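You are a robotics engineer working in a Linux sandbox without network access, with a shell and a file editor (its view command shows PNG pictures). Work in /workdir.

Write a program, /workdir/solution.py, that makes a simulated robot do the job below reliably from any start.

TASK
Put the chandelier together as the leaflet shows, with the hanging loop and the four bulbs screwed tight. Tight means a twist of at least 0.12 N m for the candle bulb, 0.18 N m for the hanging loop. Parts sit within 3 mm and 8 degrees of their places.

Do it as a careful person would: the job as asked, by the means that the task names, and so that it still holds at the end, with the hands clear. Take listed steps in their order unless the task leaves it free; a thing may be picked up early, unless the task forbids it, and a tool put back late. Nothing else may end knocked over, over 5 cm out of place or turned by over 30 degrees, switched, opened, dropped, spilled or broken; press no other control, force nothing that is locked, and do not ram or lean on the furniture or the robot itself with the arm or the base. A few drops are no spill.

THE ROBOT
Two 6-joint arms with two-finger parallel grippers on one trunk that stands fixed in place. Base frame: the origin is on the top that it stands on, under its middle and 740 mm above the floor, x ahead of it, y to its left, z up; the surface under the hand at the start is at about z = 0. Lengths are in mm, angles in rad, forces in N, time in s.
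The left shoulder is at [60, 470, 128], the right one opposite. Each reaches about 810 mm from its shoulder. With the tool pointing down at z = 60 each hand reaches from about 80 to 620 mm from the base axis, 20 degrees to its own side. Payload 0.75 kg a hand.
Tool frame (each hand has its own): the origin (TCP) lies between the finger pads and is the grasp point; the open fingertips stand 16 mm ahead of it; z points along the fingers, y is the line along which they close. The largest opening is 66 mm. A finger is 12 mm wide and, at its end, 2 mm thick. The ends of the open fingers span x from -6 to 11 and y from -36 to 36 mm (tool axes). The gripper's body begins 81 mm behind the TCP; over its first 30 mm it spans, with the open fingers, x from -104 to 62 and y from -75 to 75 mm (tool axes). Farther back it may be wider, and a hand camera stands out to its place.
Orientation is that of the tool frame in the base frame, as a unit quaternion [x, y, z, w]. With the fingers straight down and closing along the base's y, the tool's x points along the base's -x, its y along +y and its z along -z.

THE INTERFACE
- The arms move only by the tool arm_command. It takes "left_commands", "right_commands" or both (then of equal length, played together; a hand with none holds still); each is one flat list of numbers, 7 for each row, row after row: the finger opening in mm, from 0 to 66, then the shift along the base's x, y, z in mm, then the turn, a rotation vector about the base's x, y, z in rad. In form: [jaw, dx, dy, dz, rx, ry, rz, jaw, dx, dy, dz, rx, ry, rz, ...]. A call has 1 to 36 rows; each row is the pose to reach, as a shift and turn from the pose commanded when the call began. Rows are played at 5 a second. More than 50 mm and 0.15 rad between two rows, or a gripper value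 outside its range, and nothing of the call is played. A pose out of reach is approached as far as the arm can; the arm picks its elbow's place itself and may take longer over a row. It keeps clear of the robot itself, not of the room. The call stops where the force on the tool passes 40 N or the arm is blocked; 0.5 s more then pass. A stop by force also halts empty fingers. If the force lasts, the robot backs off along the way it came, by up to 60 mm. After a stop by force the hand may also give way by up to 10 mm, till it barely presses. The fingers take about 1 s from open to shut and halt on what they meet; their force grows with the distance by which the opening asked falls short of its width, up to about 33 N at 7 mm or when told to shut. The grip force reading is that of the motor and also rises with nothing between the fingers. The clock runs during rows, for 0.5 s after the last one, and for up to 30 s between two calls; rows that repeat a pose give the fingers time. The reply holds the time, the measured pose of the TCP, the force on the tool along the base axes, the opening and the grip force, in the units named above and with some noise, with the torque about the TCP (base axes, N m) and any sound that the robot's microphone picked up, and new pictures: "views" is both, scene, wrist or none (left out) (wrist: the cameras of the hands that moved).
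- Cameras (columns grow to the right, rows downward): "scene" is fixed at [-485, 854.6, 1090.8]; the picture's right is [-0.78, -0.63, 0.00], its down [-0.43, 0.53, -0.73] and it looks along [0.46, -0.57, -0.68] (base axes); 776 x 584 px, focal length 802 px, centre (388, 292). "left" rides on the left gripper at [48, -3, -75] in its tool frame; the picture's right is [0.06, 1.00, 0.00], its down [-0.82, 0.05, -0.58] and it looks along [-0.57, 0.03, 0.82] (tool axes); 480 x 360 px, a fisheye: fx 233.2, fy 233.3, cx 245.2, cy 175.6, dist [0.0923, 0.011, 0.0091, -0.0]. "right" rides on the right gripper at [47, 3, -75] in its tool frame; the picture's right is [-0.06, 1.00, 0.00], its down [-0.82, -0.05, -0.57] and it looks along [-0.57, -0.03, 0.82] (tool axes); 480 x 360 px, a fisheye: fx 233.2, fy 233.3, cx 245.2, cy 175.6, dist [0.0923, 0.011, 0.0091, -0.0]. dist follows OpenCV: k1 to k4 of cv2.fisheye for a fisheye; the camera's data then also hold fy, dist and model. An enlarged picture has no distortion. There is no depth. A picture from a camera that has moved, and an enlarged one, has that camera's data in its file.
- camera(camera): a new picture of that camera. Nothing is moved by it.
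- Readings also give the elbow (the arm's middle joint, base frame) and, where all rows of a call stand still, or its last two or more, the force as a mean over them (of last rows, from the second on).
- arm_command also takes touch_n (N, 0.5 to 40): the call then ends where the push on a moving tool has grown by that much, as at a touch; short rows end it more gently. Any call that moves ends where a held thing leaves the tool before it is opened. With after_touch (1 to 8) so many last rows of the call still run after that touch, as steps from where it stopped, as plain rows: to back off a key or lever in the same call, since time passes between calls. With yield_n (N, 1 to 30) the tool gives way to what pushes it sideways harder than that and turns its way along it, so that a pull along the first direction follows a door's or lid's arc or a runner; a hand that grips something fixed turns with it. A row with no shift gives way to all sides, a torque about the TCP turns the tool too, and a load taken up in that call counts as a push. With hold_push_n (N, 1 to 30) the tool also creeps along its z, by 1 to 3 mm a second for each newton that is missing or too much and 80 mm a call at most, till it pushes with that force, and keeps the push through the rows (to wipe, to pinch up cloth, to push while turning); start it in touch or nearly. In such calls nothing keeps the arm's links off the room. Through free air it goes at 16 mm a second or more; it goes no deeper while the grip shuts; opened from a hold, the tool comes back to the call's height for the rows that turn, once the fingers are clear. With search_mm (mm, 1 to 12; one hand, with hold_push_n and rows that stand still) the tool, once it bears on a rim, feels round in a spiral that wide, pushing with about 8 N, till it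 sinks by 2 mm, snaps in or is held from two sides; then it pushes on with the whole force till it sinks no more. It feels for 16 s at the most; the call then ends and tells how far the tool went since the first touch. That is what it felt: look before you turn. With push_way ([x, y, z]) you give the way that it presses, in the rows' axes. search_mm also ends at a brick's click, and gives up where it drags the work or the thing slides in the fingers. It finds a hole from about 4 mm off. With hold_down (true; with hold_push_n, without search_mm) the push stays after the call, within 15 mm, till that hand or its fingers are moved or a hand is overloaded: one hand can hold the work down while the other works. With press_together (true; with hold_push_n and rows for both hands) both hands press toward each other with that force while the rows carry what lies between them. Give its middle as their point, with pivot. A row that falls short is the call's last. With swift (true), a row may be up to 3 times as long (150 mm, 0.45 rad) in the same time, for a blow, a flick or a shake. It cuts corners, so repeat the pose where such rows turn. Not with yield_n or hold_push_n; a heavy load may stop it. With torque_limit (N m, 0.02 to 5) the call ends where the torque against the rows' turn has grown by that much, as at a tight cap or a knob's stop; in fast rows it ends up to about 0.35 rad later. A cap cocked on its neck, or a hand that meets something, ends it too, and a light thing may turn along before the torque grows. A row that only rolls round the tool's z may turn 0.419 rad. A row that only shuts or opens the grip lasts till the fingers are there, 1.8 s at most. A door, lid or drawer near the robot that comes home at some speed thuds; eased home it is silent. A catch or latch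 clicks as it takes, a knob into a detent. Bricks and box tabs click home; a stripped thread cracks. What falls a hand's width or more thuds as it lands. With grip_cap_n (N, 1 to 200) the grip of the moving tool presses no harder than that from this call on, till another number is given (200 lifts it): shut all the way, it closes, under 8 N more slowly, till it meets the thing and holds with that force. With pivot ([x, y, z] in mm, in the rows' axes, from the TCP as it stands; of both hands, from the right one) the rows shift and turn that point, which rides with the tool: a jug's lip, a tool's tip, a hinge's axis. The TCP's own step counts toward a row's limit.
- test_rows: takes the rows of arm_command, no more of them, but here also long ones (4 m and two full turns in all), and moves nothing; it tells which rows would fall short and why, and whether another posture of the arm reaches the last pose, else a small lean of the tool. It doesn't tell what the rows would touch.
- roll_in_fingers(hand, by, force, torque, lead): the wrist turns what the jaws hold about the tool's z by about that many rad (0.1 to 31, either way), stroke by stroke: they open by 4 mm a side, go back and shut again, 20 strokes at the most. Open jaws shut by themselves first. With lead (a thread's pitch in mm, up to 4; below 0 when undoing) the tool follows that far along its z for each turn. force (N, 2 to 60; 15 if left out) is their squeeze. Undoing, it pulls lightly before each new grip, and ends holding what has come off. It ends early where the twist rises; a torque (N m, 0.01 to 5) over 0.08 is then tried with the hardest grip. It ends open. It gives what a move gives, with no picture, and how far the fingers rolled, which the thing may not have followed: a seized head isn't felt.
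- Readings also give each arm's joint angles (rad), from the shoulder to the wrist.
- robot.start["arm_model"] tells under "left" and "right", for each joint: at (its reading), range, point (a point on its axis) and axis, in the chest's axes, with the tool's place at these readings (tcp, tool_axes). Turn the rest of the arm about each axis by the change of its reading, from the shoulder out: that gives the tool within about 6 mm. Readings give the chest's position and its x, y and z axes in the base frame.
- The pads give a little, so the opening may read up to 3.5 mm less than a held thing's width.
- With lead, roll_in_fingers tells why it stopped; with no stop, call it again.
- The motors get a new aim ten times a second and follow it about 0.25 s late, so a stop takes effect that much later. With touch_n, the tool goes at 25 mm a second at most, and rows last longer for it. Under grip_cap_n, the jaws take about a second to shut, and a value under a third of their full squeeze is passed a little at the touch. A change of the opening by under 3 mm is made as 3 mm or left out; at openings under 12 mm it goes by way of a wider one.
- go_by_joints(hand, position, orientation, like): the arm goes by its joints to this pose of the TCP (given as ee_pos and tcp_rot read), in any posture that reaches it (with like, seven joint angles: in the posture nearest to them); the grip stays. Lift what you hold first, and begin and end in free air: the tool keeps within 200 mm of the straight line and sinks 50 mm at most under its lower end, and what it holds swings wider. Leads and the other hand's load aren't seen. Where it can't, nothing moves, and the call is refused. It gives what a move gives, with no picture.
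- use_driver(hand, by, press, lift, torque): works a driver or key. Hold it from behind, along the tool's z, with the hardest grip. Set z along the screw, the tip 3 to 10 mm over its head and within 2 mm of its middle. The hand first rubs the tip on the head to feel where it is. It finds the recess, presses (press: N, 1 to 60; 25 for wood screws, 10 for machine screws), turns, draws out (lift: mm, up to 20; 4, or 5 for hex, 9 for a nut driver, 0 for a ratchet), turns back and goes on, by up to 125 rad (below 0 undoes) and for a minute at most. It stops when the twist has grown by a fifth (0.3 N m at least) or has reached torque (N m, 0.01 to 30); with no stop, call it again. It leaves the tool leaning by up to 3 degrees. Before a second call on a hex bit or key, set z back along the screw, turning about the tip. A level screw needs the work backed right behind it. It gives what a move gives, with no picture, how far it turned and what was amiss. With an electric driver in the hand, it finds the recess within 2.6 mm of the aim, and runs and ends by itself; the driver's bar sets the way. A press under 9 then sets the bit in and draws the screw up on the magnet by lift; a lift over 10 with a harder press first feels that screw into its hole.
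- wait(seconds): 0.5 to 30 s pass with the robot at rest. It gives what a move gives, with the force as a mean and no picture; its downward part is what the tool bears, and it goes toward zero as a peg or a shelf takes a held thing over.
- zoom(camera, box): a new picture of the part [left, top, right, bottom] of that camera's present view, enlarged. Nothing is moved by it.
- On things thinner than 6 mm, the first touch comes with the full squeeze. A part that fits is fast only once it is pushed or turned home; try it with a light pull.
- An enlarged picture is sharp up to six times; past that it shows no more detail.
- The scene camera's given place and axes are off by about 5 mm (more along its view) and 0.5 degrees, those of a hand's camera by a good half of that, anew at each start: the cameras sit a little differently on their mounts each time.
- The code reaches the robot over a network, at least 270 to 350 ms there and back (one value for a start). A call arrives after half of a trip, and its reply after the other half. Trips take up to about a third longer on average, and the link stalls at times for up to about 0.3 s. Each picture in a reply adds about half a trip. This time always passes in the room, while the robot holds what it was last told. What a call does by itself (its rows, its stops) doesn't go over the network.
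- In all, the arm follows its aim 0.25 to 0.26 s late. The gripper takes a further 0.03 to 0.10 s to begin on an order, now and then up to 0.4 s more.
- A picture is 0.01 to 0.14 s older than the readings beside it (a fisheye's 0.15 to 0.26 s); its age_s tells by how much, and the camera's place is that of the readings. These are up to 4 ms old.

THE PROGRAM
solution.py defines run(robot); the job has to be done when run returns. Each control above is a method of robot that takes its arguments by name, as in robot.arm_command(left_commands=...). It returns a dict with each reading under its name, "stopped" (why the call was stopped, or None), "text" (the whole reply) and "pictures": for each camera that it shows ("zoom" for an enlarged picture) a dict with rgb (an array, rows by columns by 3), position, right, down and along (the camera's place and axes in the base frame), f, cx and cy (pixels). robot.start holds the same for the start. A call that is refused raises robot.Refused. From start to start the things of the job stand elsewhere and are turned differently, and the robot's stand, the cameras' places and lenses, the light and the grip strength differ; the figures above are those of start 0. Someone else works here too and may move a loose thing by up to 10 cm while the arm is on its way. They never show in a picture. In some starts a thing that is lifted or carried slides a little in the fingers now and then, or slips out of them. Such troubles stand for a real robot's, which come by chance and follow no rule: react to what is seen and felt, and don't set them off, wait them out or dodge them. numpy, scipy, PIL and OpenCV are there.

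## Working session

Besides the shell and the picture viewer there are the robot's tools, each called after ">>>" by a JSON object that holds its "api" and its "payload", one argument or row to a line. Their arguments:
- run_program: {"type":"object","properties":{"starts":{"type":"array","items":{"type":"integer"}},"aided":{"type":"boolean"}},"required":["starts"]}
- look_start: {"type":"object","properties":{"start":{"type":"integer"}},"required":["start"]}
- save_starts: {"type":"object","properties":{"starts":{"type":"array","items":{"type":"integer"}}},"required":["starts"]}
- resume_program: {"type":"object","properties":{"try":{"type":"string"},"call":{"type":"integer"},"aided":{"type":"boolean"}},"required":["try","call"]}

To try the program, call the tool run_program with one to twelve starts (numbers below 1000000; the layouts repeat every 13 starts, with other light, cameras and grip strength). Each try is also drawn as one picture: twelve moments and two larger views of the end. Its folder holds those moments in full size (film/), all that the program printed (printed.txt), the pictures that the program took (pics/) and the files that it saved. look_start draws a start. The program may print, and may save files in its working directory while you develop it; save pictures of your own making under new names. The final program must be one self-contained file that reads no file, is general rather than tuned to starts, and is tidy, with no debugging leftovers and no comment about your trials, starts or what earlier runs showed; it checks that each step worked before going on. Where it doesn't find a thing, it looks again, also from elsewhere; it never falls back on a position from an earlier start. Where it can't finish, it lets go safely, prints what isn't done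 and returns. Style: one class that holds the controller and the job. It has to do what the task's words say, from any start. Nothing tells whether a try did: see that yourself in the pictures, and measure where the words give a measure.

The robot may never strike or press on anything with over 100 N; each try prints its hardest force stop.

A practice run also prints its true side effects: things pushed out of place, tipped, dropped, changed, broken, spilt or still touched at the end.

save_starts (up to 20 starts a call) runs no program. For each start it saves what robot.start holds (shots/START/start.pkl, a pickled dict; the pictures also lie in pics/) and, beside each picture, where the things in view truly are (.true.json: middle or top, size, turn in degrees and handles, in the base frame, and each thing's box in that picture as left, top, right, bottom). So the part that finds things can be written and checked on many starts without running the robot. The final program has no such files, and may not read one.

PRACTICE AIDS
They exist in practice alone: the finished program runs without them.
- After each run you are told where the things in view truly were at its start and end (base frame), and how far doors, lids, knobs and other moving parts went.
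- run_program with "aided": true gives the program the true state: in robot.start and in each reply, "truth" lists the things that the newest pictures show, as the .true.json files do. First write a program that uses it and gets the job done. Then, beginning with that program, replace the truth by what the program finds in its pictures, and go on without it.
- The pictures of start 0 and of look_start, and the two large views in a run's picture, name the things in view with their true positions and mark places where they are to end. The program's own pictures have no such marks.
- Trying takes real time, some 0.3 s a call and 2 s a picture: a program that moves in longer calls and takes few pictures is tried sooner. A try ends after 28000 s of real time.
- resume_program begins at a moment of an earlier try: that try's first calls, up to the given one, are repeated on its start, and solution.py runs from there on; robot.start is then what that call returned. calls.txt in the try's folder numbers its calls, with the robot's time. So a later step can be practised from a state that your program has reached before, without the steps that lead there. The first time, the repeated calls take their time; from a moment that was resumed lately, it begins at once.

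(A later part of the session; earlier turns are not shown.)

```bash
cd /workdir && sed -n 480,960p core.py
```

```text
        scores[top:top + tile, left:left + tile] = 0
        if (layers[0][window] > 0.4).sum() < 12:
            continue
        edges = piece_edges(picture, piece, pose(spot - middle) @ stance, spacing=1.5)
        kernels = np.zeros((3, 2 * half + 1, 2 * half + 1), np.float32)
        depth = max(1.5, 1.5 * picture.focal[0] / distance)
        weights = np.where(edges.outer, 1, 0.6)
        grain = (edges.normals @ [1, 1j]) ** 2 * weights / weights.sum()
        inward = edges.outer / edges.outer.sum()
        for layer, offset, values in ((0, -depth, inward), (0, depth, -inward), (1, 0, grain.real), (2, 0, grain.imag)):
            cells = np.round(edges.pixels - pixel + offset * edges.normals).clip(-half, half).astype(int) + half
            np.add.at(kernels[layer], (cells[:, 1], cells[:, 0]), values)
        colour, *sides = (cv2.filter2D(layer[window], -1, kernel, borderType=cv2.BORDER_CONSTANT)
                          for layer, kernel in zip(layers, kernels))
        patch = np.maximum(sum(sides), 0) * (0.3 + np.maximum(colour, 0))
        scores[top:top + tile, left:left + tile] = patch[top - first[0]:, left - first[1]:][:tile, :tile]
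    return scores


def on_table(picture, image, height):
    """The image's values for the points at this height above the table; NaN where they are out of sight."""
    points, to_tool = TABLE + height * UP, picture.mount @ inverse(picture.pose)
    pixels = project(picture, points)
    hidden = behind_fingers(apply(to_tool, points.reshape(-1, 3)), picture.mount[:3, 3], picture.opening)
    return np.where(inside(picture, pixels, 12) & ~hidden.reshape(TABLE.shape[:2]), sample(image, pixels), np.nan)


def fused(maps):
    """The mean of maps of the table, held down where few of them have a value."""
    total, count = np.zeros((2, *TABLE.shape[:2]), np.float32)
    for scores in maps:
        total += cv2.dilate(np.nan_to_num(np.float32(scores)), np.ones((3, 3))) * np.isfinite(scores)
        count += np.isfinite(scores)
    return total / (count + 0.7)


def best(entries):
    """The entry that begins with the highest score."""
    return max(entries, key=lambda entry: entry[0])


def best_pose(headings, scores_for):
    """The best score on the maps of the table that scores_for(heading) gives, and the pose there."""
    return best((scores.max(), pose(TABLE.reshape(-1, 3)[scores.argmax()], turn(heading * UP)))
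                for heading, scores in zip(headings, map(scores_for, headings)))


def find_frame(picture):
    """The score and pose of the frame that best explains the picture's hub and posts."""
    maps = [np.nan_to_num(on_table(picture, presence(picture, piece, np.eye(4)), piece.middle[2]))
            for piece in PIECES["frame"][:2]]
    hub, post = [(scores + 2 * cv2.dilate(scores, np.ones((7, 7)))) / 3 for scores in maps]

    def scores_for(heading):
        shifts = [np.round(-turn(heading * UP)[:2] @ place[:3, 3] / CELL).astype(int) for place in POSTS]
        return (2 * hub + sum(np.roll(post, shift, axis=(0, 1)) for shift in shifts)) / 6

    return best_pose(np.radians(np.arange(-45, 45, 2)), scores_for)


def find_leaflet(pictures):
    """The score and pose of the middle of the leaflet's foot, with x pointing away from the reader."""
    white = fused(on_table(picture, picture.materials["white"], 0) for picture in pictures) / 255
    cells = np.mgrid[-130:131, -130:131].transpose(1, 2, 0) * CELL

    def scores_for(heading):
        behind, aside = np.moveaxis(cells @ turn(heading * UP)[:2, :2], -1, 0)
        depth = np.minimum(behind, LEAFLET.width / 2 - np.abs(aside))
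        kernel = np.sign(depth) * (np.abs(depth) < 15) * (behind < 60)
        scores = cv2.filter2D(white, -1, kernel / (kernel > 0).sum(), borderType=cv2.BORDER_CONSTANT)
        return scores * (TABLE[..., 0] > 200)

    return best_pose(np.radians(np.arange(-40, 41, 2)), scores_for)
# ---------------------------------------------------------------- The robot

OPEN, SCREW_OPENING = 66.0, 54.0
STROKE = 4.0
TIP_CLEARANCE, HAND_CLEARANCE = 2.5, 12.0
REACH = 580.0
HEADINGS = np.radians(np.arange(0, 360, 10))
WANDER = 0.002
SLACK = np.array([5.0, 8.0, 7.0, 1.5, 1.5, 3.0]) / 1000
SCATTER = np.array([2.5, 4.0, 3.5, 2.0, 2.0, 2.5]) / 1000
LEANS = (0.0, 0.15, 0.3, 0.4, 0.5, 0.6, -0.2, -0.35, -0.5)

# Views of the frame (distance, swing, lean) and of an arm's half of the table (x, y, swing, lean).
FRAME_VIEWS = [(400, 0, 0.3), (330, 0.8, 0.25), (300, -0.7, 0.1), (360, -0.3, 0.4), (340, 0.4, 0.1), (430, 0.3, 0.45)]
TABLE_VIEWS = [(90, 220, -0.9, -0.1), (130, 330, -1.2, -0.3), (330, 420, -0.2, -0.1), (290, 300, 0, -0.1),
               (300, 200, 0.9, 0.15)]
PART_VIEWS = [(distance, swing, lean) for distance, lean in ((220, 0.2), (220, -0.15), (310, -0.15))
              for swing in (-0.9, 0.9, 0)]
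SIDE_VIEWS = [(distance, swing, lean) for distance in (250, 320, 400) for swing in np.linspace(-1.6, 1.6, 17)
              for lean in (0.2, 0.5, 0.8)]

# Balls (x, y, z, radius) that fill the hand, in the tool's axes; a finger's y counts from its face.
FINGER_BALLS = np.array([(0, 1.5, 13.5, 2.5), (5, 1.5, 13.5, 2.5), (-3, 3.5, 3, 4), (7, 3.5, 3, 4), (-6, 6, -10, 6),
                         (9, 6, -10, 6), (-9, 10, -30, 10), (12, 10, -30, 10), (-13, 14, -57, 15), (16, 14, -57, 15)])
HAND_BALLS = np.array([*[(x, y, -97, 17) for x in (-15, 15) for y in (-60, -30, 0, 30, 60)], (47, 0, -88, 17),
                       (-80, 0, -108, 28), (-50, 0, -120, 25), (0, 0, -130, 38), (0, 0, -170, 35), (0, 0, -200, 35)])

# Upright cylinders (x, y, radius, bottom, top) around the robot's leaning mast, and (radius, top) of an arm's foot.
MAST = [(0, 0, 47, -50, 60), (-8, 0, 40, 60, 140), (-35, 0, 28, 140, 230), (-65, 0, 28, 230, 330),
        (-95, 0, 28, 330, 430)]
FOOT = [(100, 22), (62, 160)]


def bottom(tool, balls):
    """The height of the lowest point of these balls of a hand."""
    return (apply(tool, balls[:, :3])[:, 2] - balls[:, 3]).min()


class Setback(Exception):
    """A step did not work."""


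class DeadEnd(Exception):
    """The job cannot be finished."""


class Assembler:
    """The controller and the job."""

    def __init__(self, robot):
        self.robot = robot
        self.spread = np.zeros((0, 0))
        self.bodies = []
        self.arms = [self.new_arm(name) for name in ("left", "right")]
        self.frame = self.new_body("frame")
        self.parts = [self.new_body(kind) for kind, count in COUNTS.items() for _ in range(count)]
        self.loop = next(part for part in self.parts if part.kind == "loop")
        self.fixtures = MAST + [(*arm.points[1, :2], radius, -50, top) for arm in self.arms for radius, top in FOOT]
        self.leaflet, self.holes = None, []
        self.seats = [Record(kind=kind, parent=self.frame, place=place, entry=entry, rest=rest,
                             part=None, done=False, attempts=0) for kind, place, entry, rest in STEPS]
        self.read(robot.start)

    def other(self, arm):
        return self.arms[arm is self.arms[0]]

    # ------------------------------------------------------------ What is known, and how well

    def new_slot(self, deviations):
        slot = slice(len(self.spread), len(self.spread) + len(deviations))
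        self.spread = np.pad(self.spread, (0, len(deviations)))
        self.spread[slot, slot] = np.diag(np.square(deviations))
        return slot

    def new_body(self, kind, parent=None, place=None, deviations=(0,) * 6):
        """A rigid thing. Its pose is relative to its parent, and None while it is not found."""
        self.bodies.append(Record(kind=kind, parent=parent, pose=place, slot=self.new_slot(deviations),
                                  seen=0, last=None, tried=[], puts=0))
        return self.bodies[-1]

    def new_arm(self, name):
        """An arm. Its errors are six lasting joint offsets, six passing ones, and its foot's shift."""
        start, used = self.robot.start, [0, 1, 3, 4, 5, 6]
        model, chest = start["arm_model"][name], np.array(start["chest position"])
        arm = Record(kind="hand", name=name, used=used, at=np.array(model["at"])[used],
                     limits=np.array(model["range"])[used], points=np.array(model["point"])[used] + chest,
                     axes=unit(np.array(model["axis"])[used]),
                     home=pose(model["tcp"] + chest, squared(np.transpose(model["tool_axes"]))),
                     errors=np.zeros(15), slot=self.new_slot([0.035] * 6 + [WANDER] * 6 + [3] * 3),
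                     order=OPEN, load=None, wood=None, slack=SLACK.copy(), lag=np.r_[np.zeros(12), 0.02, 0.02],
                     lag_spread=np.diag(np.r_[3, 3, 6, [0.015] * 3, 2 * SCATTER, 0.01, 0.01] ** 2))
        arm.aim, arm.joints, arm.joints_seen = arm.home, arm.at, arm.at
        self.learn_lag(arm, arm.at)
        arm.lens = lens(start["pictures"][name])
        arm.mount = inverse(arm.home) @ arm.lens.pose
        arm.camera = self.new_body("camera", arm, arm.mount, [3] * 3 + [0.006] * 3)
        return arm

    def read(self, reply):
        for arm in self.arms:
            joints = np.array(reply[arm.name + "_joint angles"])[arm.used]
            tool, jacobian, _ = forward(arm, joints)
            lever = jacobian[:3]
            arm.joints = joints + lever.T @ np.linalg.solve(lever @ lever.T + 300 ** 2 * np.eye(3),
                                                            reply[arm.name + "_ee_pos"] - tool[:3, 3])
            arm.opening = reply[arm.name + "_gripper_width"]
        return reply

    def locate(self, body):
        """A body's pose in the base frame, and the twist that each entry of the state gives it."""
        change = np.zeros((6, len(self.spread)))
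        if body is None:
            return np.eye(4), change
        if body.kind == "hand":
            tool, jacobian, _ = forward(body, body.joints + body.errors[:6] + body.errors[6:12])
            change[:, body.slot] = np.hstack([jacobian, jacobian, np.eye(6, 3)])
            return pose(body.errors[12:]) @ tool, change
        parent, parent_change = self.locate(body.parent)
        place = parent @ body.pose
        change[:, body.slot] = np.kron(np.eye(2), parent[:3, :3])
        return place, change + carry(place[:3, 3] - parent[:3, 3]) @ parent_change

    def where(self, body):
        return self.locate(body)[0]

    def known(self):
        return [body for body in [self.frame, *self.parts] if body.pose is not None]

    def correct(self, step):
        for arm in self.arms:
            arm.errors = arm.errors + step[arm.slot]
        for body in self.bodies:
            if body.pose is not None:
                body.pose = nudged(body.pose, step[body.slot])

    def doubt(self, body, deviations):
        self.spread[body.slot, body.slot] += np.diag(np.square(deviations))

    def assume(self, body, parent, place, deviations):
        """Puts a body at a pose relative to a parent and forgets what was known of it."""
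        body.parent, body.pose = parent, place
        self.spread[body.slot], self.spread[:, body.slot] = 0, 0
        self.doubt(body, deviations)

    def let_errors_wander(self, arm):
        """The passing errors of the joints fade as the arm moves, and new ones take their place."""
        moved, arm.joints_seen = np.abs(arm.joints - arm.joints_seen), arm.joints
        kept = np.exp(-moved.max() / 1.5) * (1 - 0.03 * np.minimum(moved / 0.002, 1))
        index = np.arange(6, 12) + arm.slot.start
        arm.errors[6:12] *= kept
        self.spread[index] *= kept[:, None]
        self.spread[:, index] *= kept
        self.spread[index, index] += (1 - kept ** 2) * WANDER ** 2

    # ------------------------------------------------------------ Seeing

    def take_picture(self, arm, target=None, radius=None):
        """A picture from this hand; with a target, an enlarged one of that radius around it."""
        if target is None:
            data = self.robot.camera(camera=arm.name)["pictures"][arm.name]
        else:
            view = arm.lens
            view.pose = self.where(arm.camera)
            half = np.clip(radius * view.focal[0] / np.linalg.norm(target - view.pose[:3, 3]), 45, 175)
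            middle = np.clip(project(view, target), half, view.size - half)
            data = self.robot.zoom(camera=arm.name, box=[int(v) for v in (*middle - half, *middle + half)])
            data = data["pictures"]["zoom"]
        picture = lens(data)
        arm.joints = solve(arm, picture.pose @ inverse(arm.mount), arm.joints)
        for hand in self.arms:
            self.let_errors_wander(hand)
        picture.arm, picture.joints, picture.opening, picture.maps = arm, arm.joints, arm.opening, {}
        picture.pose, picture.mount = self.where(arm.camera), arm.camera.pose
        arm.wood = sort_colours(picture, data["rgb"], arm.wood)
        return picture

    def hidden(self, picture, pieces, own, points):
        """Which of the points are hidden by the fingers, or by a piece other than their own."""
        arm, eye = picture.arm, picture.pose[:3, 3]
        to_tool = arm.camera.pose @ inverse(picture.pose)
        hidden, rays = behind_fingers(apply(to_tool, points), apply(to_tool, eye), arm.opening), unit(points - eye)
        for entry in pieces:
            if entry is not own:
                near = ~hidden & (np.linalg.norm(np.cross(rays, entry.middle - eye), axis=1) < entry.piece.size)
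                if near.any():
                    hidden[near] = hides(entry.piece, apply(entry.back, points[near]), apply(entry.back, eye))
        return hidden

    def pieces_in_view(self, picture):
        other, pieces = self.other(picture.arm), []
        fingers = [Record(**{**vars(FINGER_CONE), "place": pose((2.5, side * (other.opening / 2 + 2), 17),
                                                                turn([np.pi + 0.2 * side, 0, 0]))}) for side in (-1, 1)]
        for body in [*self.known(), other]:
            whole, change = self.locate(body)
            for piece in PIECES.get(body.kind, fingers):
                place = whole @ piece.place
                middle = apply(place, piece.middle)
                depth = (middle - picture.pose[:3, 3]) @ picture.pose[:3, 2]
                if depth > 10 and inside(picture, project(picture, middle), -piece.size * picture.focal[0] / depth):
                    pieces.append(Record(body=body, piece=piece, place=place, back=inverse(place), middle=middle,
                                         origin=whole[:3, 3], change=change))
        return pieces

    def observe(self, picture, spread, reach):
        """Measures each piece that should be in the picture, as far around as its place is in doubt."""
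        arm = picture.arm
        arm.joints = picture.joints
        picture.pose, camera_change = self.locate(arm.camera)
        eye, pieces = picture.pose[:3, 3], self.pieces_in_view(picture)
        wanted = [(entry.body, entry.origin, entry.change,
                   piece_edges(picture, entry.piece, entry.place, lambda p: self.hidden(picture, pieces, entry, p)))
                  for entry in pieces if entry.piece.material]
        if arm.load is None:
            tool, change = self.locate(arm)
            wanted += [(arm, tool[:3, 3], change, finger_edges(picture, tool, side, arm.opening)) for side in (-1, 1)]
        fits = []
        for body, origin, change, edges in wanted:
            if edges.outer.sum() >= 8:
                middle = edges.points.mean(0)
                link = carry(middle - origin) @ change - carry(middle - eye) @ camera_change
                doubt = np.sqrt(((edges.gains @ link[:3] @ spread @ link[:3].T) * edges.gains).sum(1).max())
                fit = measure(picture, edges, int(np.clip(3 * doubt + 1, 2, reach)))
                fit.body, fit.link, fit.edges = body, link, edges
                fits.append(fit)
        return fits

    def weigh(self, fits, moved):
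        """The step of the state that best agrees with the fits, leaving odd ones aside, and the
        spread after it. 'moved' is how far the state has already gone for this picture."""
        step = np.zeros(len(moved))
        for tolerance in (600, 150, 40, 10):
            matrix, vector = np.zeros_like(self.spread), np.zeros(len(moved))
            for fit in fits:
                rest = fit.vector - fit.matrix @ fit.link @ step
                weight = 1.0
                if step.any():
                    weight = 1 / (1 + rest @ np.linalg.solve(fit.matrix + 1e-6 * np.eye(6), rest) / tolerance)
                matrix += weight * fit.link.T @ fit.matrix @ fit.link
                vector += weight * fit.link.T @ fit.vector
            spread = np.linalg.solve(np.eye(len(moved)) + self.spread @ matrix, self.spread)
            step = spread @ (vector + matrix @ moved) - moved
        return step, (spread + spread.T) / 2

    def match(self, pictures, guess=None, reach=24):
        """Corrects the state by pictures of one moment, and notes for each body how well it was seen.
        A guess (body, pose) tells where in the first picture the search is to begin."""
        moved, spread = np.zeros(len(self.spread)), self.spread
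        if guess:
            (place, change), (camera, camera_change) = self.locate(guess[0]), self.locate(pictures[0].arm.camera)
            matrix = np.diag([1, 1, 0.1, 100, 100, 2000])
            fit = Record(matrix=matrix, vector=matrix @ difference(guess[1], place),
                         link=change - carry(place[:3, 3] - camera[:3, 3]) @ camera_change)
            moved = self.weigh([fit], moved)[0]
            self.correct(moved)
        for turn_number in range(7):
            doubt = spread + self.spread * 0.1 ** turn_number
            for picture in pictures:
                picture.fits = self.observe(picture, doubt, max(3, reach >> turn_number))
            fits = [fit for picture in pictures for fit in picture.fits]
            step, spread = self.weigh([fit for fit in fits if fit.share > 0.3], moved)
            self.correct(step)
            moved += step
            if turn_number and all(np.abs(fit.edges.gains @ fit.link[:3] @ step).max() < 0.5 for fit in fits):
                break
        self.spread = spread
        for picture in pictures:
            picture.pose = self.where(picture.arm.camera)
        for body in self.known():
            body.seen = overall([share_found([fit for fit in picture.fits if fit.body is body])
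                                 for picture in pictures])

    def ranked(self, pictures, pieces, places, reach):
        """A body's possible poses, first those at which the pictures show these pieces of it best."""
        return sorted(places, key=lambda place: -sum(
            measure(picture, piece_edges(picture, piece, place @ piece.place), reach).share ** 2
            for picture in pictures for piece in pieces))

    def fit_ring(self, pictures, place, angles):
        """The loop's pose, turned by that one of these angles at which the pictures show its ring best."""
        places = [place @ pose(axes=turn(angle * UP)) for angle in angles]
        return self.ranked(pictures, PIECES["loop"][1:], places, 4)[0]

    def snapshot(self):
        errors = [arm.errors.copy() for arm in self.arms]
        return self.spread.copy(), errors, [(body.pose, body.seen) for body in self.bodies]

    def restore(self, snapshot):
        self.spread = snapshot[0].copy()
        for arm, errors in zip(self.arms, snapshot[1]):
            arm.errors = errors.copy()
        for body, entry in zip(self.bodies, snapshot[2]):
            body.pose, body.seen = entry

    def try_out(self, pictures, part, guesses):
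        """Matches pictures for each guess (pose, deviations) at how a part lies. Gives how well
        the part was seen and the state for each, and leaves the state as it was."""
        before, results = self.snapshot(), []
        for place, deviations in guesses:
            self.assume(part, part.parent, place, deviations)
            self.match(pictures)
            results.append((part.seen, self.snapshot()))
            self.restore(before)
        return results

    def match_load(self, pictures, part):
        """Matches pictures of a load. If it is not seen well it may have slid or tilted in the
        fingers, so the likeliest such poses are tried too."""
        before, held = self.snapshot(), part.pose
        self.match(pictures)
        if part.seen > 0.7:
            return
        results = [(max(part.seen + 0.1, 0.35), self.snapshot())]
        tool, pivot = self.where(part.parent), pose(apply(held, GRIPS[part.kind].height * UP))
        places = [tool @ pivot @ pose(slide * UP, turn([0, tilt, 0])) @ inverse(pivot) @ held
                  for tilt in np.linspace(-0.5, 0.5, 11) for slide in (-4, 0, 4, 8)]
        guesses = [(inverse(tool) @ place, [2.5, 0.6, 2.5, 0.02, 0.06, 0.1 * (part.kind == "loop")])
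                   for place in self.ranked(pictures, PIECES[part.kind][:1], places, 14)[:3]]
        self.restore(before)
        self.restore(best(results + self.try_out(pictures, part, guesses))[1])

    def look(self, arm):
        """Takes a picture and corrects the state by it."""
        picture = self.take_picture(arm)
        self.match([picture])
        return picture

    def look_closely(self, arms, target, bodies, radius=65):
        """Looks at a point with each of these hands. Tells whether all the bodies were seen."""
        pictures, loop = [self.take_picture(arm, target, radius) for arm in arms], self.loop
        if loop.pose is not None and np.linalg.norm(self.where(loop)[:3, 3] - target) < 0.6 * radius:
            doubt = np.sqrt(self.spread[loop.slot, loop.slot][5, 5])
            if doubt > 0.06:
                place = self.fit_ring(pictures, self.where(loop), np.linspace(-4, 4, 25) * min(doubt, 0.4))
                loop.pose = inverse(self.where(loop.parent)) @ place
        if bodies[0] is arms[0].load:
            self.match_load(pictures, bodies[0])
        else:
            self.match(pictures)
        return all(body.seen > 0.3 for body in bodies)
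    # ------------------------------------------------------------ Moving

    def readings_for(self, arm, tool, near):
        """What the joints will read when the tool truly has this pose."""
        errors = arm.errors[:6] + arm.errors[6:12]
        return solve(arm, pose(-arm.errors[12:]) @ tool, near + errors) - errors

    def tool_at(self, arm, joints):
        """The tool's true pose when the joints read thus."""
        return pose(arm.errors[12:]) @ forward(arm, joints + arm.errors[:6] + arm.errors[6:12])[0]

    def off_ends(self, arm, joints):
        return np.clip(joints, arm.limits[:, 0] + 0.1, arm.limits[:, 1] - 0.1)

    def stretch(self, arm, tool):
        """The way from the shoulder to the wrist when the tool has this pose."""
        wrist = apply(tool @ inverse(arm.home), arm.points[4])
        return wrist - arm.errors[12:] - arm.points[1]

    def posture(self, arm, tool):
        """The joint readings for a pose of the tool, or None if the arm cannot take it with ease."""
        stretch = self.stretch(arm, tool)
        if np.linalg.norm(stretch) > REACH or np.linalg.norm(stretch[:2]) < 90:
            return None
        before = self.stretch(arm, arm.home)
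        swing = np.arctan2(stretch[1], stretch[0]) - np.arctan2(before[1], before[0])
        joints = np.array([arm.at[0] + swing * arm.axes[0, 2], 0, 1.5, 0, 1.4, 0])
        reached, jacobian, _ = forward(arm, joints)
        joints[5] = difference(tool, reached)[3:] @ jacobian[3:, 5]
        joints = self.readings_for(arm, tool, joints)
        joints[5] = (joints[5] + np.pi) % (2 * np.pi) - np.pi
        free = (joints > arm.limits[:, 0] + 0.15).all() and (joints < arm.limits[:, 1] - 0.15).all()
        return joints if free and abs(joints[3]) < 1.3 and joints[4] > 0.35 else None

    def lag_terms(self, arm, joints):
        """How far each joint rests from its command is linear in the arm's 'lag': an offset of the
        commanded pose, a drift of each joint, and the sag of shoulder and elbow."""
        tool, jacobian, _ = forward(arm, joints)
        offset = np.linalg.solve(jacobian, block_diag(np.eye(3), tool[:3, :3]))
        return np.hstack([offset, np.eye(6), np.diag(jacobian[2] / 500)[:, 1:3]])

    def command_for(self, arm, joints):
        return joints + self.lag_terms(arm, joints) @ arm.lag

    def learn_lag(self, arm, command):
        terms, noise = self.lag_terms(arm, arm.joints), np.diag(SCATTER ** 2)
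        arm.lag_spread[6:12, 6:12] += 0.5 * noise
        gain = arm.lag_spread @ terms.T @ np.linalg.inv(terms @ arm.lag_spread @ terms.T + noise)
        arm.lag = arm.lag + gain @ (command - self.command_for(arm, arm.joints))
        arm.lag_spread -= gain @ terms @ arm.lag_spread

    def rows(self, arm, aims):
        return {arm.name + "_commands": [float(v) for aim in aims for v in (arm.order, *difference(aim, arm.aim))]}

    def allowed(self, arm, tools):
        """Whether the robot would take these poses one after the other without coming near itself."""
        joints = [self.posture(arm, tool) for tool in tools]
        if any(angles is None for angles in joints):
            return False
        aims = [forward(arm, self.command_for(arm, angles))[0] for angles in joints]
        return "short" not in self.robot.test_rows(**self.rows(arm, aims))["text"]

    def send(self, arm, aims, **options):
        """Plays a row for each commanded pose, and more where the step would be too long."""
        steps = [step for start, goal in zip([arm.aim, *aims], aims) for step in line(start, goal, 45, 0.14)]
        for first in range(0, len(steps), 36):
            reply = self.read(self.robot.arm_command(**self.rows(arm, steps[first:first + 36]), **options))
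            arm.aim = steps[first:first + 36][-1]
            if "out of reach" in reply["text"]:
```

```bash
cd /workdir && sed -n 960,1420p core.py
```

```text
            if "out of reach" in reply["text"]:
                reply["stopped"] = "out of reach"
            if reply["stopped"]:
                arm.aim = forward(arm, self.command_for(arm, arm.joints))[0]
                arm.lag_spread[:6, :6] += np.diag(np.square([3] * 3 + [0.01] * 3))
                break
        for hand in self.arms:
            if hand.load is not None and hand.order == 0 and not self.holds(hand, hand.load.kind):
                raise Setback(f"the {hand.load.kind} has slipped out of the fingers")
        return reply

    def holds(self, arm, kind):
        """Whether the fingers have shut on something about as wide as a part of this kind."""
        return arm.order == 0 and -8 < arm.opening - GRIPS[kind].width < 2

    def drive(self, arm, tools, learn=True, **options):
        """Takes the tool through these poses. Each joint is commanded past its friction in the way
        it goes, and at the end to the middle of that slack, where it stays put."""
        start = joints = anchor = arm.joints
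        way, aims = np.zeros(6), []
        for tool in tools:
            joints = self.off_ends(arm, self.readings_for(arm, tool, joints))
            moving = np.abs(joints - anchor) > 0.001
            way, anchor = np.where(moving, np.sign(joints - anchor), way), np.where(moving, joints, anchor)
            command = self.command_for(arm, joints)
            aims.append(command + way * arm.slack)
        reply = self.send(arm, [forward(arm, aim)[0] for aim in [*aims, aims[-1], aims[-1], command]], **options)
        short = joints - arm.joints
        if learn and not reply["stopped"] and np.abs(short).max() < 0.06:
            self.learn_lag(arm, command)
            if np.abs(joints - start).max() < 0.08:
                arm.slack = np.clip(arm.slack + 0.2 * way * short, 0.4 * SLACK, 2 * SLACK)
        return reply

    def slide(self, arm, goal, step=12):
        """Moves the tool along a straight line."""
        self.move(arm, line(self.where(arm), goal, step))

    def press(self, arm, goal, step, **options):
        """Moves the tool along a straight line on which it may meet something."""
        return self.drive(arm, line(self.where(arm), goal, step), learn=False, **options)

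    def tip(self, arm):
        """The point that has to be placed exactly, in the tool's axes: the foot of the load, or the TCP."""
        return np.zeros(3) if arm.load is None else arm.load.pose[:3, 3]

    def fine_line(self, arm, way):
        """Poses that shift the tip a short way by the shoulder and the wrist alone. The waist and
        the elbow, whose friction would throw it aside, stay put."""
        tool, change = self.locate(arm)
        joints = change[:, arm.slot][:, [1, 3, 4]]
        angles = np.linalg.solve((carry(tool[:3, :3] @ self.tip(arm)) @ joints)[:3], way)
        return line(tool, nudged(tool, joints @ angles), 1.5)

    def settle(self, arm, goal, tolerance):
        """Brings the tool to rest at a pose, with its tip within the tolerance sideways."""
        for _ in range(7):
            tool = self.where(arm)
            way = apply(goal, self.tip(arm)) - apply(tool, self.tip(arm))
            tilt = np.linalg.norm(difference(goal, tool)[3:])
            way[2] *= abs(way[2]) > 1.8
            if np.linalg.norm(way) < tolerance and tilt < 0.035:
                break
            near = np.linalg.norm(way) < 4 and tilt < 0.025
            self.move(arm, self.fine_line(arm, way) if near else line(tool, goal, 12))

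    def sink(self, arm, point, enough):
        """Lowers the tip toward a point, till it is less than 'enough' above it. Where friction
        keeps it short, a little more is asked for."""
        for extra in (0, 2.5, 5):
            way = point - apply(self.where(arm), self.tip(arm))
            if way[2] > -enough:
                break
            self.drive(arm, self.fine_line(arm, way - extra * UP), learn=False)

    def set_fingers(self, arm, opening, force=None, rows=6):
        arm.order = opening
        return self.send(arm, [arm.aim] * rows, **({"grip_cap_n": force} if force else {}))

    def obstacles(self, without=()):
        """Upright cylinders (x, y, radius, bottom, top) around all that stands on the table."""
        cylinders = list(self.fixtures)
        for body in self.known():
            if not any(body is other or body.parent is other for other in without):
                whole = self.where(body)
                for piece in PIECES[body.kind]:
                    rims = apply(whole @ piece.place, piece.rims)
                    middle = rims.mean(0)
                    radius = np.linalg.norm((rims - middle)[:, :2], axis=1).max()
                    cylinders.append((*middle[:2], radius, -50, rims[:, 2].max()))
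                if body is self.frame:
                    cylinders += [(*apply(whole, share * post[:3, 3])[:2], 10, -50, SHOULDER)
                                  for post in POSTS for share in (0.4, 0.6, 0.8)]
        return np.array(cylinders)

    def balls(self, tool, opening, load=None):
        """Balls (x, y, z, radius) that fill a hand at this pose, and its load."""
        fingers = FINGER_BALLS + [0, opening / 2, 0, 0]
        balls = np.vstack([fingers, fingers * [1, -1, 1, 1], HAND_BALLS])
        if load is not None:
            rims = np.vstack([apply(load.pose @ piece.place, piece.rims) for piece in PIECES[load.kind]])
            balls = np.vstack([balls, np.column_stack([rims, np.zeros(len(rims))])])
        return np.column_stack([apply(tool, balls[:, :3]), balls[:, 3]])

    def limbs(self, arm):
        """Cylinders around an arm's hand and forearm."""
        points = forward(arm, arm.joints)[2]
        forearm = np.column_stack([np.linspace(points[2], points[4], 6), np.full(6, 35)])
        x, y, z, radius = np.vstack([self.balls(self.where(arm), arm.opening, arm.load), forearm]).T
        return np.column_stack([x, y, radius, z - radius, z + radius])

    def room(self, points, cylinders):
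        """How far each point is from the nearest cylinder, or from the leaflet."""
        aside = np.linalg.norm(points[:, None, :2] - cylinders[:, :2], axis=-1) - cylinders[:, 2]
        over = np.maximum(points[:, 2:] - cylinders[:, 4], cylinders[:, 3] - points[:, 2:])
        room = (np.hypot(np.maximum(aside, 0), np.maximum(over, 0)) + np.minimum(np.maximum(aside, over), 0)).min(1)
        return np.minimum(room, self.off_leaflet(points))

    def off_leaflet(self, points):
        """How far each point is from the leaflet."""
        if self.leaflet is None:
            return np.full(len(points), np.inf)
        along, aside, off = apply(inverse(self.leaflet @ pose(axes=turn([0, -LEAFLET.slope, 0]))), points).T
        beyond = np.maximum([-along, along - LEAFLET.length, np.abs(aside) - LEAFLET.width / 2, off], 0)
        return np.linalg.norm(beyond, axis=0)

    def gaps(self, tool, opening, cylinders, load=None):
        """How far each ball of the hand, and of its load, is from the nearest obstacle."""
        balls = self.balls(tool, opening, load)
        return self.room(balls[:, :3], cylinders) - balls[:, 3]

    def route(self, arm, goal, joints, height):
        """Poses that rise to a height, as far as the arm reaches, cross over and sink to the goal."""
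        start = self.where(arm)
        span = np.linalg.norm((goal - start)[:2, 3])
        count = int(max(span / 24, np.abs(joints - arm.joints).max() / 0.085)) + 3
        shares = (1 - np.cos(np.linspace(0, np.pi, count + 1))) / 2
        level = []
        for share in shares:
            between = arm.joints + share * (joints - arm.joints)
            tool = pose(start[:3, 3] + share * (goal - start)[:3, 3], self.tool_at(arm, between)[:3, :3])
            stretch = self.stretch(arm, tool)
            room = np.sqrt(max((REACH + 10) ** 2 - stretch[:2] @ stretch[:2], 0)) - stretch[2]
            tool = raised(tool, np.clip(height - tool[2, 3], 0, max(room, 0)))
            level.append(self.tool_at(arm, self.off_ends(arm, self.readings_for(arm, tool, between))))
        return line(start, level[0], 20)[:-1], level, line(level[-1], goal, 16)

    def travel(self, arm, goal, first=True, lowest=90):
        """Goes to a pose by the lowest route that keeps well clear of everything. If this arm
        comes first, the other one makes way for it, unless it holds the frame."""
        joints, other, routes = self.posture(arm, goal), self.other(arm), []
        if joints is None:
            raise Setback(f"the {arm.name} arm cannot reach {goal[:3, 3].round()}")
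        first = first and (other.order > 0 or other.load is not None)
        cylinders = self.obstacles([arm]) if first else np.vstack([self.obstacles([arm, other]), self.limbs(other)])
        for height in range(lowest, 340, 30):
            up, across, down = self.route(arm, goal, joints, height)
            gap = min(self.gaps(tool, arm.opening, cylinders, arm.load).min() for tool in across)
            routes.append((min(round(gap), 35), -height, up + across + down))
            if gap >= 35:
                break
        route = max(routes, key=lambda entry: entry[:2])[2]
        balls, limbs = np.vstack([self.balls(tool, OPEN) for tool in route]), self.limbs(other)
        apart = np.linalg.norm(balls[:, None, :2] - limbs[:, :2], axis=-1) - limbs[:, 2] - balls[:, 3:]
        crossed = (self.where(other) - goal)[1, 3] * arm.points[1, 1] > 0
        if first and (crossed or apart.min() < 30):
            self.park(other)
        self.move(arm, route)

    def move(self, arm, tools):
        """Drives through free air. An arm that runs into its limits goes back the way it came."""
        passed, stopped = [self.where(arm), *tools], self.drive(arm, tools)["stopped"]
        if stopped == "out of reach":
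            last = np.argmin([np.linalg.norm((tool - self.where(arm))[:3, 3]) for tool in passed])
            self.drive(arm, passed[last::-1], learn=False)
        if stopped:
            raise Setback(f"the {arm.name} arm was stopped: {stopped}")

    def park(self, arm, lowest=90):
        goal = pose((260, np.sign(arm.points[1, 1]) * 430, 240), hand_axes(0, 0))
        if np.linalg.norm((self.where(arm) - goal)[:3, 3]) > 20:
            self.travel(arm, goal, False, lowest)

    def azimuth(self, arm, point):
        return np.arctan2(*(point - arm.points[1])[1::-1])

    def view_pose(self, arm, target, distance, swing, lean, ahead=0.4):
        """A pose of the tool from which its camera sees the target at this angle ahead of the fingers."""
        axes = hand_axes(self.azimuth(arm, target) + swing, lean)
        return pose(target - axes @ (arm.mount[:3, 3] + distance * turn([0, -ahead, 0])[:, 2]), axes)

    # ------------------------------------------------------------ Finding things

    def views(self, arm, entries):
        """Takes the hand to each of these views (target, distance, swing, lean) that it can reach."""
        for target, distance, swing, lean in entries:
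            tool = self.view_pose(arm, target, distance, swing * np.sign(arm.points[1, 1]), lean)
            if self.posture(arm, tool) is not None and self.gaps(tool, OPEN, self.obstacles([arm])).min() > 20:
                self.travel(arm, tool, lowest=90 if self.leaflet is not None else 180)
                yield tool

    def find_frame_from(self, arm):
        """Finds the frame, wherever it stands, and sees it from three sides. This also measures
        the errors of the arm. Gives the pictures that showed it."""
        pictures = []
        for distance, swing, lean in FRAME_VIEWS:
            middle = np.array([190.0, 0, 0]) if self.frame.pose is None else self.frame.pose[:3, 3]
            for _ in self.views(arm, [(middle + 60 * UP, distance, swing, lean)]):
                picture = self.take_picture(arm)
                score, place = find_frame(picture)
                if score > 0.22:
                    if self.frame.pose is None:
                        self.assume(self.frame, None, place, [40, 40, 0.3, 0.002, 0.002, 0.2])
                    quarters = round(difference(self.frame.pose, place)[5] / (np.pi / 2))
                    self.match([picture], (self.frame, place @ pose(axes=turn(quarters * np.pi / 2 * UP))))
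                    pictures += [picture] * bool(self.frame.seen > 0.5)
            if len(pictures) == 3:
                break
        if len(pictures) < 2:
            raise Setback(f"the {arm.name} camera does not find the frame")
        return pictures

    def sweep(self, arm, entries):
        """Pictures from these views. A loose part that they should show, but do not, counts as missing."""
        pictures = [self.look(arm) for _ in self.views(arm, entries)]
        for part in self.loose():
            shares = [share_found([fit]) for picture in pictures for fit in picture.fits if fit.body is part]
            if len(shares) > 1 and max(shares) < 0.15:
                self.lose(part)
        return pictures

    def scan(self, arm, turned_by=0.0):
        """Pictures of an arm's half of the table."""
        side = np.sign(arm.points[1, 1])
        return self.sweep(arm, [(np.array([x, side * y, 10.0]), 330, swing + turned_by, lean)
                                for x, y, swing, lean in TABLE_VIEWS])

    def survey(self):
        """Finds the frame, the leaflet and the parts."""
        pictures = []
        for arm in self.arms:
            self.park(arm, 290)
        for arm in self.arms:
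            pictures += self.find_frame_from(arm) + self.scan(arm)
            self.park(arm, 180)
        for picture in pictures:
            arm = picture.arm
            tool = pose(arm.errors[12:]) @ forward(arm, picture.joints + arm.errors[:6])[0]
            picture.pose, picture.mount = tool @ arm.camera.pose, arm.camera.pose
        score, place = find_leaflet(pictures)
        self.leaflet = place if score > 0.3 else None
        self.spot(pictures)
        self.search(pictures=pictures)
        self.fixtures += [(*part.pose[:2, 3], 34, -50, RACK_TOP) for part in self.loose("bulb")]

    def loose(self, kind=None):
        """The parts that are known to be on the table."""
        return [part for part in self.parts
                if part.pose is not None and part.parent is None and kind in (None, part.kind)]

    def missing(self):
        return [part for part in self.parts if part.pose is None]

    def has_fallen(self, part):
        return self.where(part)[2, 2] < 0.7

    def sighting(self, pictures, kind, fallen, heading):
        """The best score that the pictures give a part resting thus at a free place, and its pose there."""
        piece, stance, key = PIECES[kind][0], resting(kind, fallen, heading), (kind, fallen, heading)
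        middle = apply(stance, piece.middle)
        for picture in pictures:
            if key not in picture.maps:
                picture.maps[key] = np.float16(on_table(picture, presence(picture, piece, stance), middle[2]))
        scores = fused(picture.maps[key] for picture in pictures)
        places, scores = TABLE[scores > 0.23], scores[scores > 0.23]
        scores *= self.room(places + middle, self.obstacles()) > (3 if fallen else GRIPS[kind].width / 2 - 5)
        return (scores.max(), pose(places[scores.argmax()]) @ stance) if scores.any() else (0, None)

    def spot(self, pictures):
        """Gives the missing parts the free places where the pictures show such a part best. One that
        had been seen before may have fallen over."""
        for part in self.missing():
            stances = [(False, 0)] + [(True, heading) for heading in HEADINGS[:18:3] if part.last is not None]
            _, place = best([self.sighting(pictures, part.kind, *stance) for stance in stances])
            if place is None:
                continue
            if part.kind == "loop" and part.last is None:
                cell = tuple(((place[:2, 3] - TABLE[0, 0, :2]) // CELL).astype(int))
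                showing = [picture for picture in pictures if np.isfinite(picture.maps["loop", False, 0][cell])]
                place = self.fit_ring(showing, place, HEADINGS[:18])
            self.assume(part, None, place, [4, 4, 0.2, 0.002, 0.002, 0.15 * (part.kind == "loop")])
            if part.last is not None:
                self.examine(part)

    def examine(self, part):
        """Looks closely from two sides at a part that has turned up again. If it is not there after
        all, it stays missing."""
        middle = apply(part.pose, PIECES[part.kind][0].middle)
        arm = self.nearest_arms(middle)[0]
        views = self.views(arm, [(middle, *view) for view in PART_VIEWS])
        pictures = [self.take_picture(arm, middle, 110) for _ in islice(views, 2)]
        if pictures and not self.match_stance(pictures, part, pose(middle * [1, 1, 0])):
            part.pose = None

    def match_stance(self, pictures, part, spot):
        """Finds out whether the part at this spot stands, or how it lies. Tells whether it was seen.
        A bulb may stand in its rack, on it or beside it."""
        guesses, rise = [], 5 * (part.kind == "bulb")
        for fallen, count, deviations in ((False, 1, [4, 4, 0.2 + 2 * rise, 0.002, 0.002, 0.05]),
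                                          (True, 5, [4, 4, 3, 0.08, 0.08, 0.06])):
            places = [spot @ resting(part.kind, fallen, heading) for heading in np.radians(np.arange(0, 360, 5))]
            guesses += [(raised(place, rise * (not fallen)), deviations)
                        for place in self.ranked(pictures, PIECES[part.kind], places, 18)[:count]]
        (share, standing), *lying = self.try_out(pictures, part, guesses)
        self.restore(best([(share + 0.12, standing), *lying])[1])
        return part.seen > 0.35

    def nearest_arms(self, point):
        return sorted(self.arms, key=lambda arm: np.linalg.norm(arm.points[1] - point))

    def search(self, near=None, pictures=(), swings=(0.5, -0.5)):
        """Looks for the missing parts, first around a place and then all over the table."""
        pictures, arms = list(pictures), self.arms if near is None else self.nearest_arms(near)
        if near is not None:
            entries = [(near * [1, 1, 0], 300, swing, lean) for swing, lean in ((-0.9, -0.2), (0, -0.1), (0.9, -0.2))]
            pictures += self.sweep(arms[0], entries)
            self.spot(pictures)
        for turned_by in swings:
            for arm in arms:
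                if self.missing():
                    pictures += self.scan(arm, turned_by)
                    self.spot(pictures)

    # ------------------------------------------------------------ Planning

    def over(self, seat, height):
        """The point at this height on a seat's axis."""
        return apply(self.where(seat.parent) @ seat.place, height * UP)

    def around(self, point, without=()):
        """The obstacles other than those that stand at this point."""
        cylinders = self.obstacles(without)
        return cylinders[np.linalg.norm(cylinders[:, :2] - point[:2], axis=1) > 8]

    def grip_pose(self, kind, position, heading, lean):
        """The tool's pose when it grips a part of this kind that stands at this position."""
        axes, grip = hand_axes(heading, lean), GRIPS[kind]
        return pose(position + grip.height * UP - axes @ grip.point, axes)

    def crowding(self, arm, tool, opening, cylinders, margin=0):
        """How poor a pose is, by its nearness to things and to the limits of the arm."""
        stretch = self.stretch(arm, tool)
        swing = abs(np.angle(-complex(*tool[:2, 0]) / complex(*stretch[:2])))
        if np.linalg.norm(stretch) > REACH - 2 or swing > 2.75:
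            return np.inf
        if tool[2, 2] > -0.8 and (bottom(tool, HAND_BALLS) < HAND_CLEARANCE or self.posture(arm, tool) is None):
            return np.inf
        gaps = self.gaps(tool, opening, cylinders) - margin
        return (np.inf if gaps.min() < 0 else np.exp(-gaps / 7).sum() + 0.02 * swing ** 2
                + np.exp((np.linalg.norm(stretch) - REACH) / 15) + np.exp((150 - np.linalg.norm(stretch[:2])) / 25))

    def stances(self, arm, kind, position, lean, rise, opening, cylinders, headings=HEADINGS, slant=False):
        """The ways to grip a part at this position and 'rise' higher up, as (cost, heading), best first."""
        found = []
        for heading in headings:
            tool = self.grip_pose(kind, position, heading, lean)
            cost = self.crowding(arm, drawn_back(tool, rise) if slant else raised(tool, rise), opening, cylinders)
            found.append((cost + self.crowding(arm, tool, opening, cylinders) if cost < np.inf else cost, heading))
        return sorted(entry for entry in found if entry[0] < np.inf)

    def grips(self, arm, part, lean):
        """The ways to pick up a part that stands. The fingers have to pass on either side of the loop's ring."""
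        place, headings, grip = self.where(part), HEADINGS, GRIPS[part.kind]
        if part.kind == "loop":
            headings = np.arctan2(place[1, 0], place[0, 0]) + np.linspace(-0.5, 0.5, 9) + np.c_[[0, np.pi]]
        ways = self.stances(arm, part.kind, place[:3, 3], lean, self.hover(part.kind), min(grip.width + 16, OPEN),
                            self.obstacles([part]), np.ravel(headings), lean < 0)
        return [Record(cost=cost, arm=arm, part=part, lean=lean, heading=heading) for cost, heading in ways]

    def rescues(self, arm, part):
        """The ways to pick up a part that has fallen over. The further the hand leans toward its
        top end, the better it can stand it up."""
        axis, cylinders, plans = self.where(part)[:3, 2], self.obstacles([part]), []
        for heading in HEADINGS[::2] if part.kind == "dish" else np.arctan2(axis[1], axis[0]) + np.array([0, np.pi]):
            for lean in np.linspace(-1.1, 1.1, 45):
                plan = Record(arm=arm, part=part, lean=lean, heading=heading)
                plan.cost = 20 + 6 * np.arccos(np.clip(-hand_axes(heading, lean)[:, 2] @ axis, -1, 1)) + sum(
                    self.crowding(arm, self.approach(plan, height), min(GRIPS[part.kind].width + 16, OPEN), cylinders)
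                    for height in np.linspace(0, self.hover(part.kind), 4))
                plans += [plan] * bool(plan.cost < np.inf)
        return plans

    def approach(self, plan, height):
        """The tool's pose at this height above its grip on the part. A hand that leans backward,
        to keep off the arm's own foot, comes in along its fingers."""
        rise = GRIPS[plan.part.kind].height * UP
        tool = self.grip_pose(plan.part.kind, apply(self.where(plan.part), rise) - rise, plan.heading, plan.lean)
        tool = drawn_back(tool, max(TIP_CLEARANCE - bottom(tool, FINGER_BALLS), 0))
        return drawn_back(tool, height) if plan.lean < 0 else raised(tool, height)

    def hover(self, kind):
        """How far above its grip the hand waits for a look at a part."""
        return max(apply(piece.place, piece.rims)[:, 2].max() for piece in PIECES[kind]) - GRIPS[kind].height + 35

    def deliveries(self, arm, seat, lean):
        """The ways to bring a part down onto a seat."""
        grip = GRIPS[seat.kind]
        position = self.over(seat, seat.rest + grip.drop)
        return self.stances(arm, seat.kind, position, lean, seat.entry + 20 - seat.rest - grip.drop,
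                            min(grip.width + 8, OPEN), self.around(position, [arm]))

    def plan(self, parts, seat):
        """The best way to take one of these parts to a seat, or None. Grips like an earlier one come late."""
        plans, standing = [], [part for part in parts if not self.has_fallen(part)]
        for arm in self.arms:
            plans += [plan for part in parts if self.has_fallen(part) for plan in self.rescues(arm, part)]
            for lean in LEANS:
                for delivery, _ in self.deliveries(arm, seat, lean)[:1]:
                    for plan in [plan for part in standing for plan in self.grips(arm, part, lean)]:
                        plan.cost += delivery + (1.5 if lean > 0 else 4) * lean ** 2
                        plans.append(plan)
        for plan in plans:
            axes = hand_axes(plan.heading, plan.lean)
            plan.cost += sum(3 * np.exp(-3 * np.linalg.norm(axes - tried)) for tried in plan.part.tried)
        for plan in sorted(plans, key=lambda entry: entry.cost)[:150]:
            inward = pose(-3 * unit((self.where(plan.part)[:3, 3] - plan.arm.points[1]) * [1, 1, 0]))
            heights = np.linspace(self.hover(plan.part.kind), -3, 8)
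            if self.allowed(plan.arm, [inward @ self.approach(plan, height) for height in heights]):
                return plan
        return None

    def bare_spots(self, part):
        """Seats on the bare table, the roomiest and nearest first."""
        spots = np.mgrid[20:400:20, -400:401:20, 0:1].reshape(3, -1).T.astype(float)
        feet = np.min([np.linalg.norm((spots - arm.points[1])[:, :2], axis=1) for arm in self.arms], axis=0)
        room = np.minimum(self.room(spots, self.obstacles([part])), feet - 150)
        order = np.argsort(0.06 * np.linalg.norm(spots - self.where(part)[:3, 3], axis=1) - np.minimum(room, 80))
        return [Record(kind=part.kind, parent=None, place=pose(spots[k]), entry=0.0, rest=0.0, part=None)
                for k in order if room[k] > 40][:64:8]

    def free_spots(self, part):
        """Seats where a part can stand aside: on the bare table or, for a bulb, in an empty hole of the rack."""
        if part.kind != "bulb":
            return self.bare_spots(part)
        taken = np.reshape([bulb.pose[:3, 3] for bulb in self.loose("bulb")], (-1, 3))
        return [Record(kind="bulb", parent=None, place=pose(hole), entry=RACK_TOP, rest=IN_RACK, part=None)
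                for hole in self.holes[::-1] if (np.linalg.norm(taken - hole, axis=1) > 30).all()]

    def glare(self, kind, eye, target):
        """The cost of a view in which a white bulb would be lost against the white leaflet."""
        backdrop = target + np.arange(20, 400, 10)[:, None] * unit(target - eye)
        return 2 * np.exp(-self.off_leaflet(backdrop).min() / 25) * (kind == "bulb")

    def watch(self, arm, target):
        """Takes a hand to where its camera sees what the other hand does at this point, if possible
        across the view of that hand's own camera. Tells whether there is such a place."""
        limbs, here, options = self.limbs(self.other(arm)), self.where(arm), []
        kind, facing = self.other(arm).load.kind, self.heading(self.other(arm), 0)
        cylinders = np.vstack([self.obstacles(self.arms), limbs + [0, 0, 0, -200, 200]])
        screens = np.vstack([self.around(target, self.arms), limbs])
        for distance, swing, lean in SIDE_VIEWS:
```

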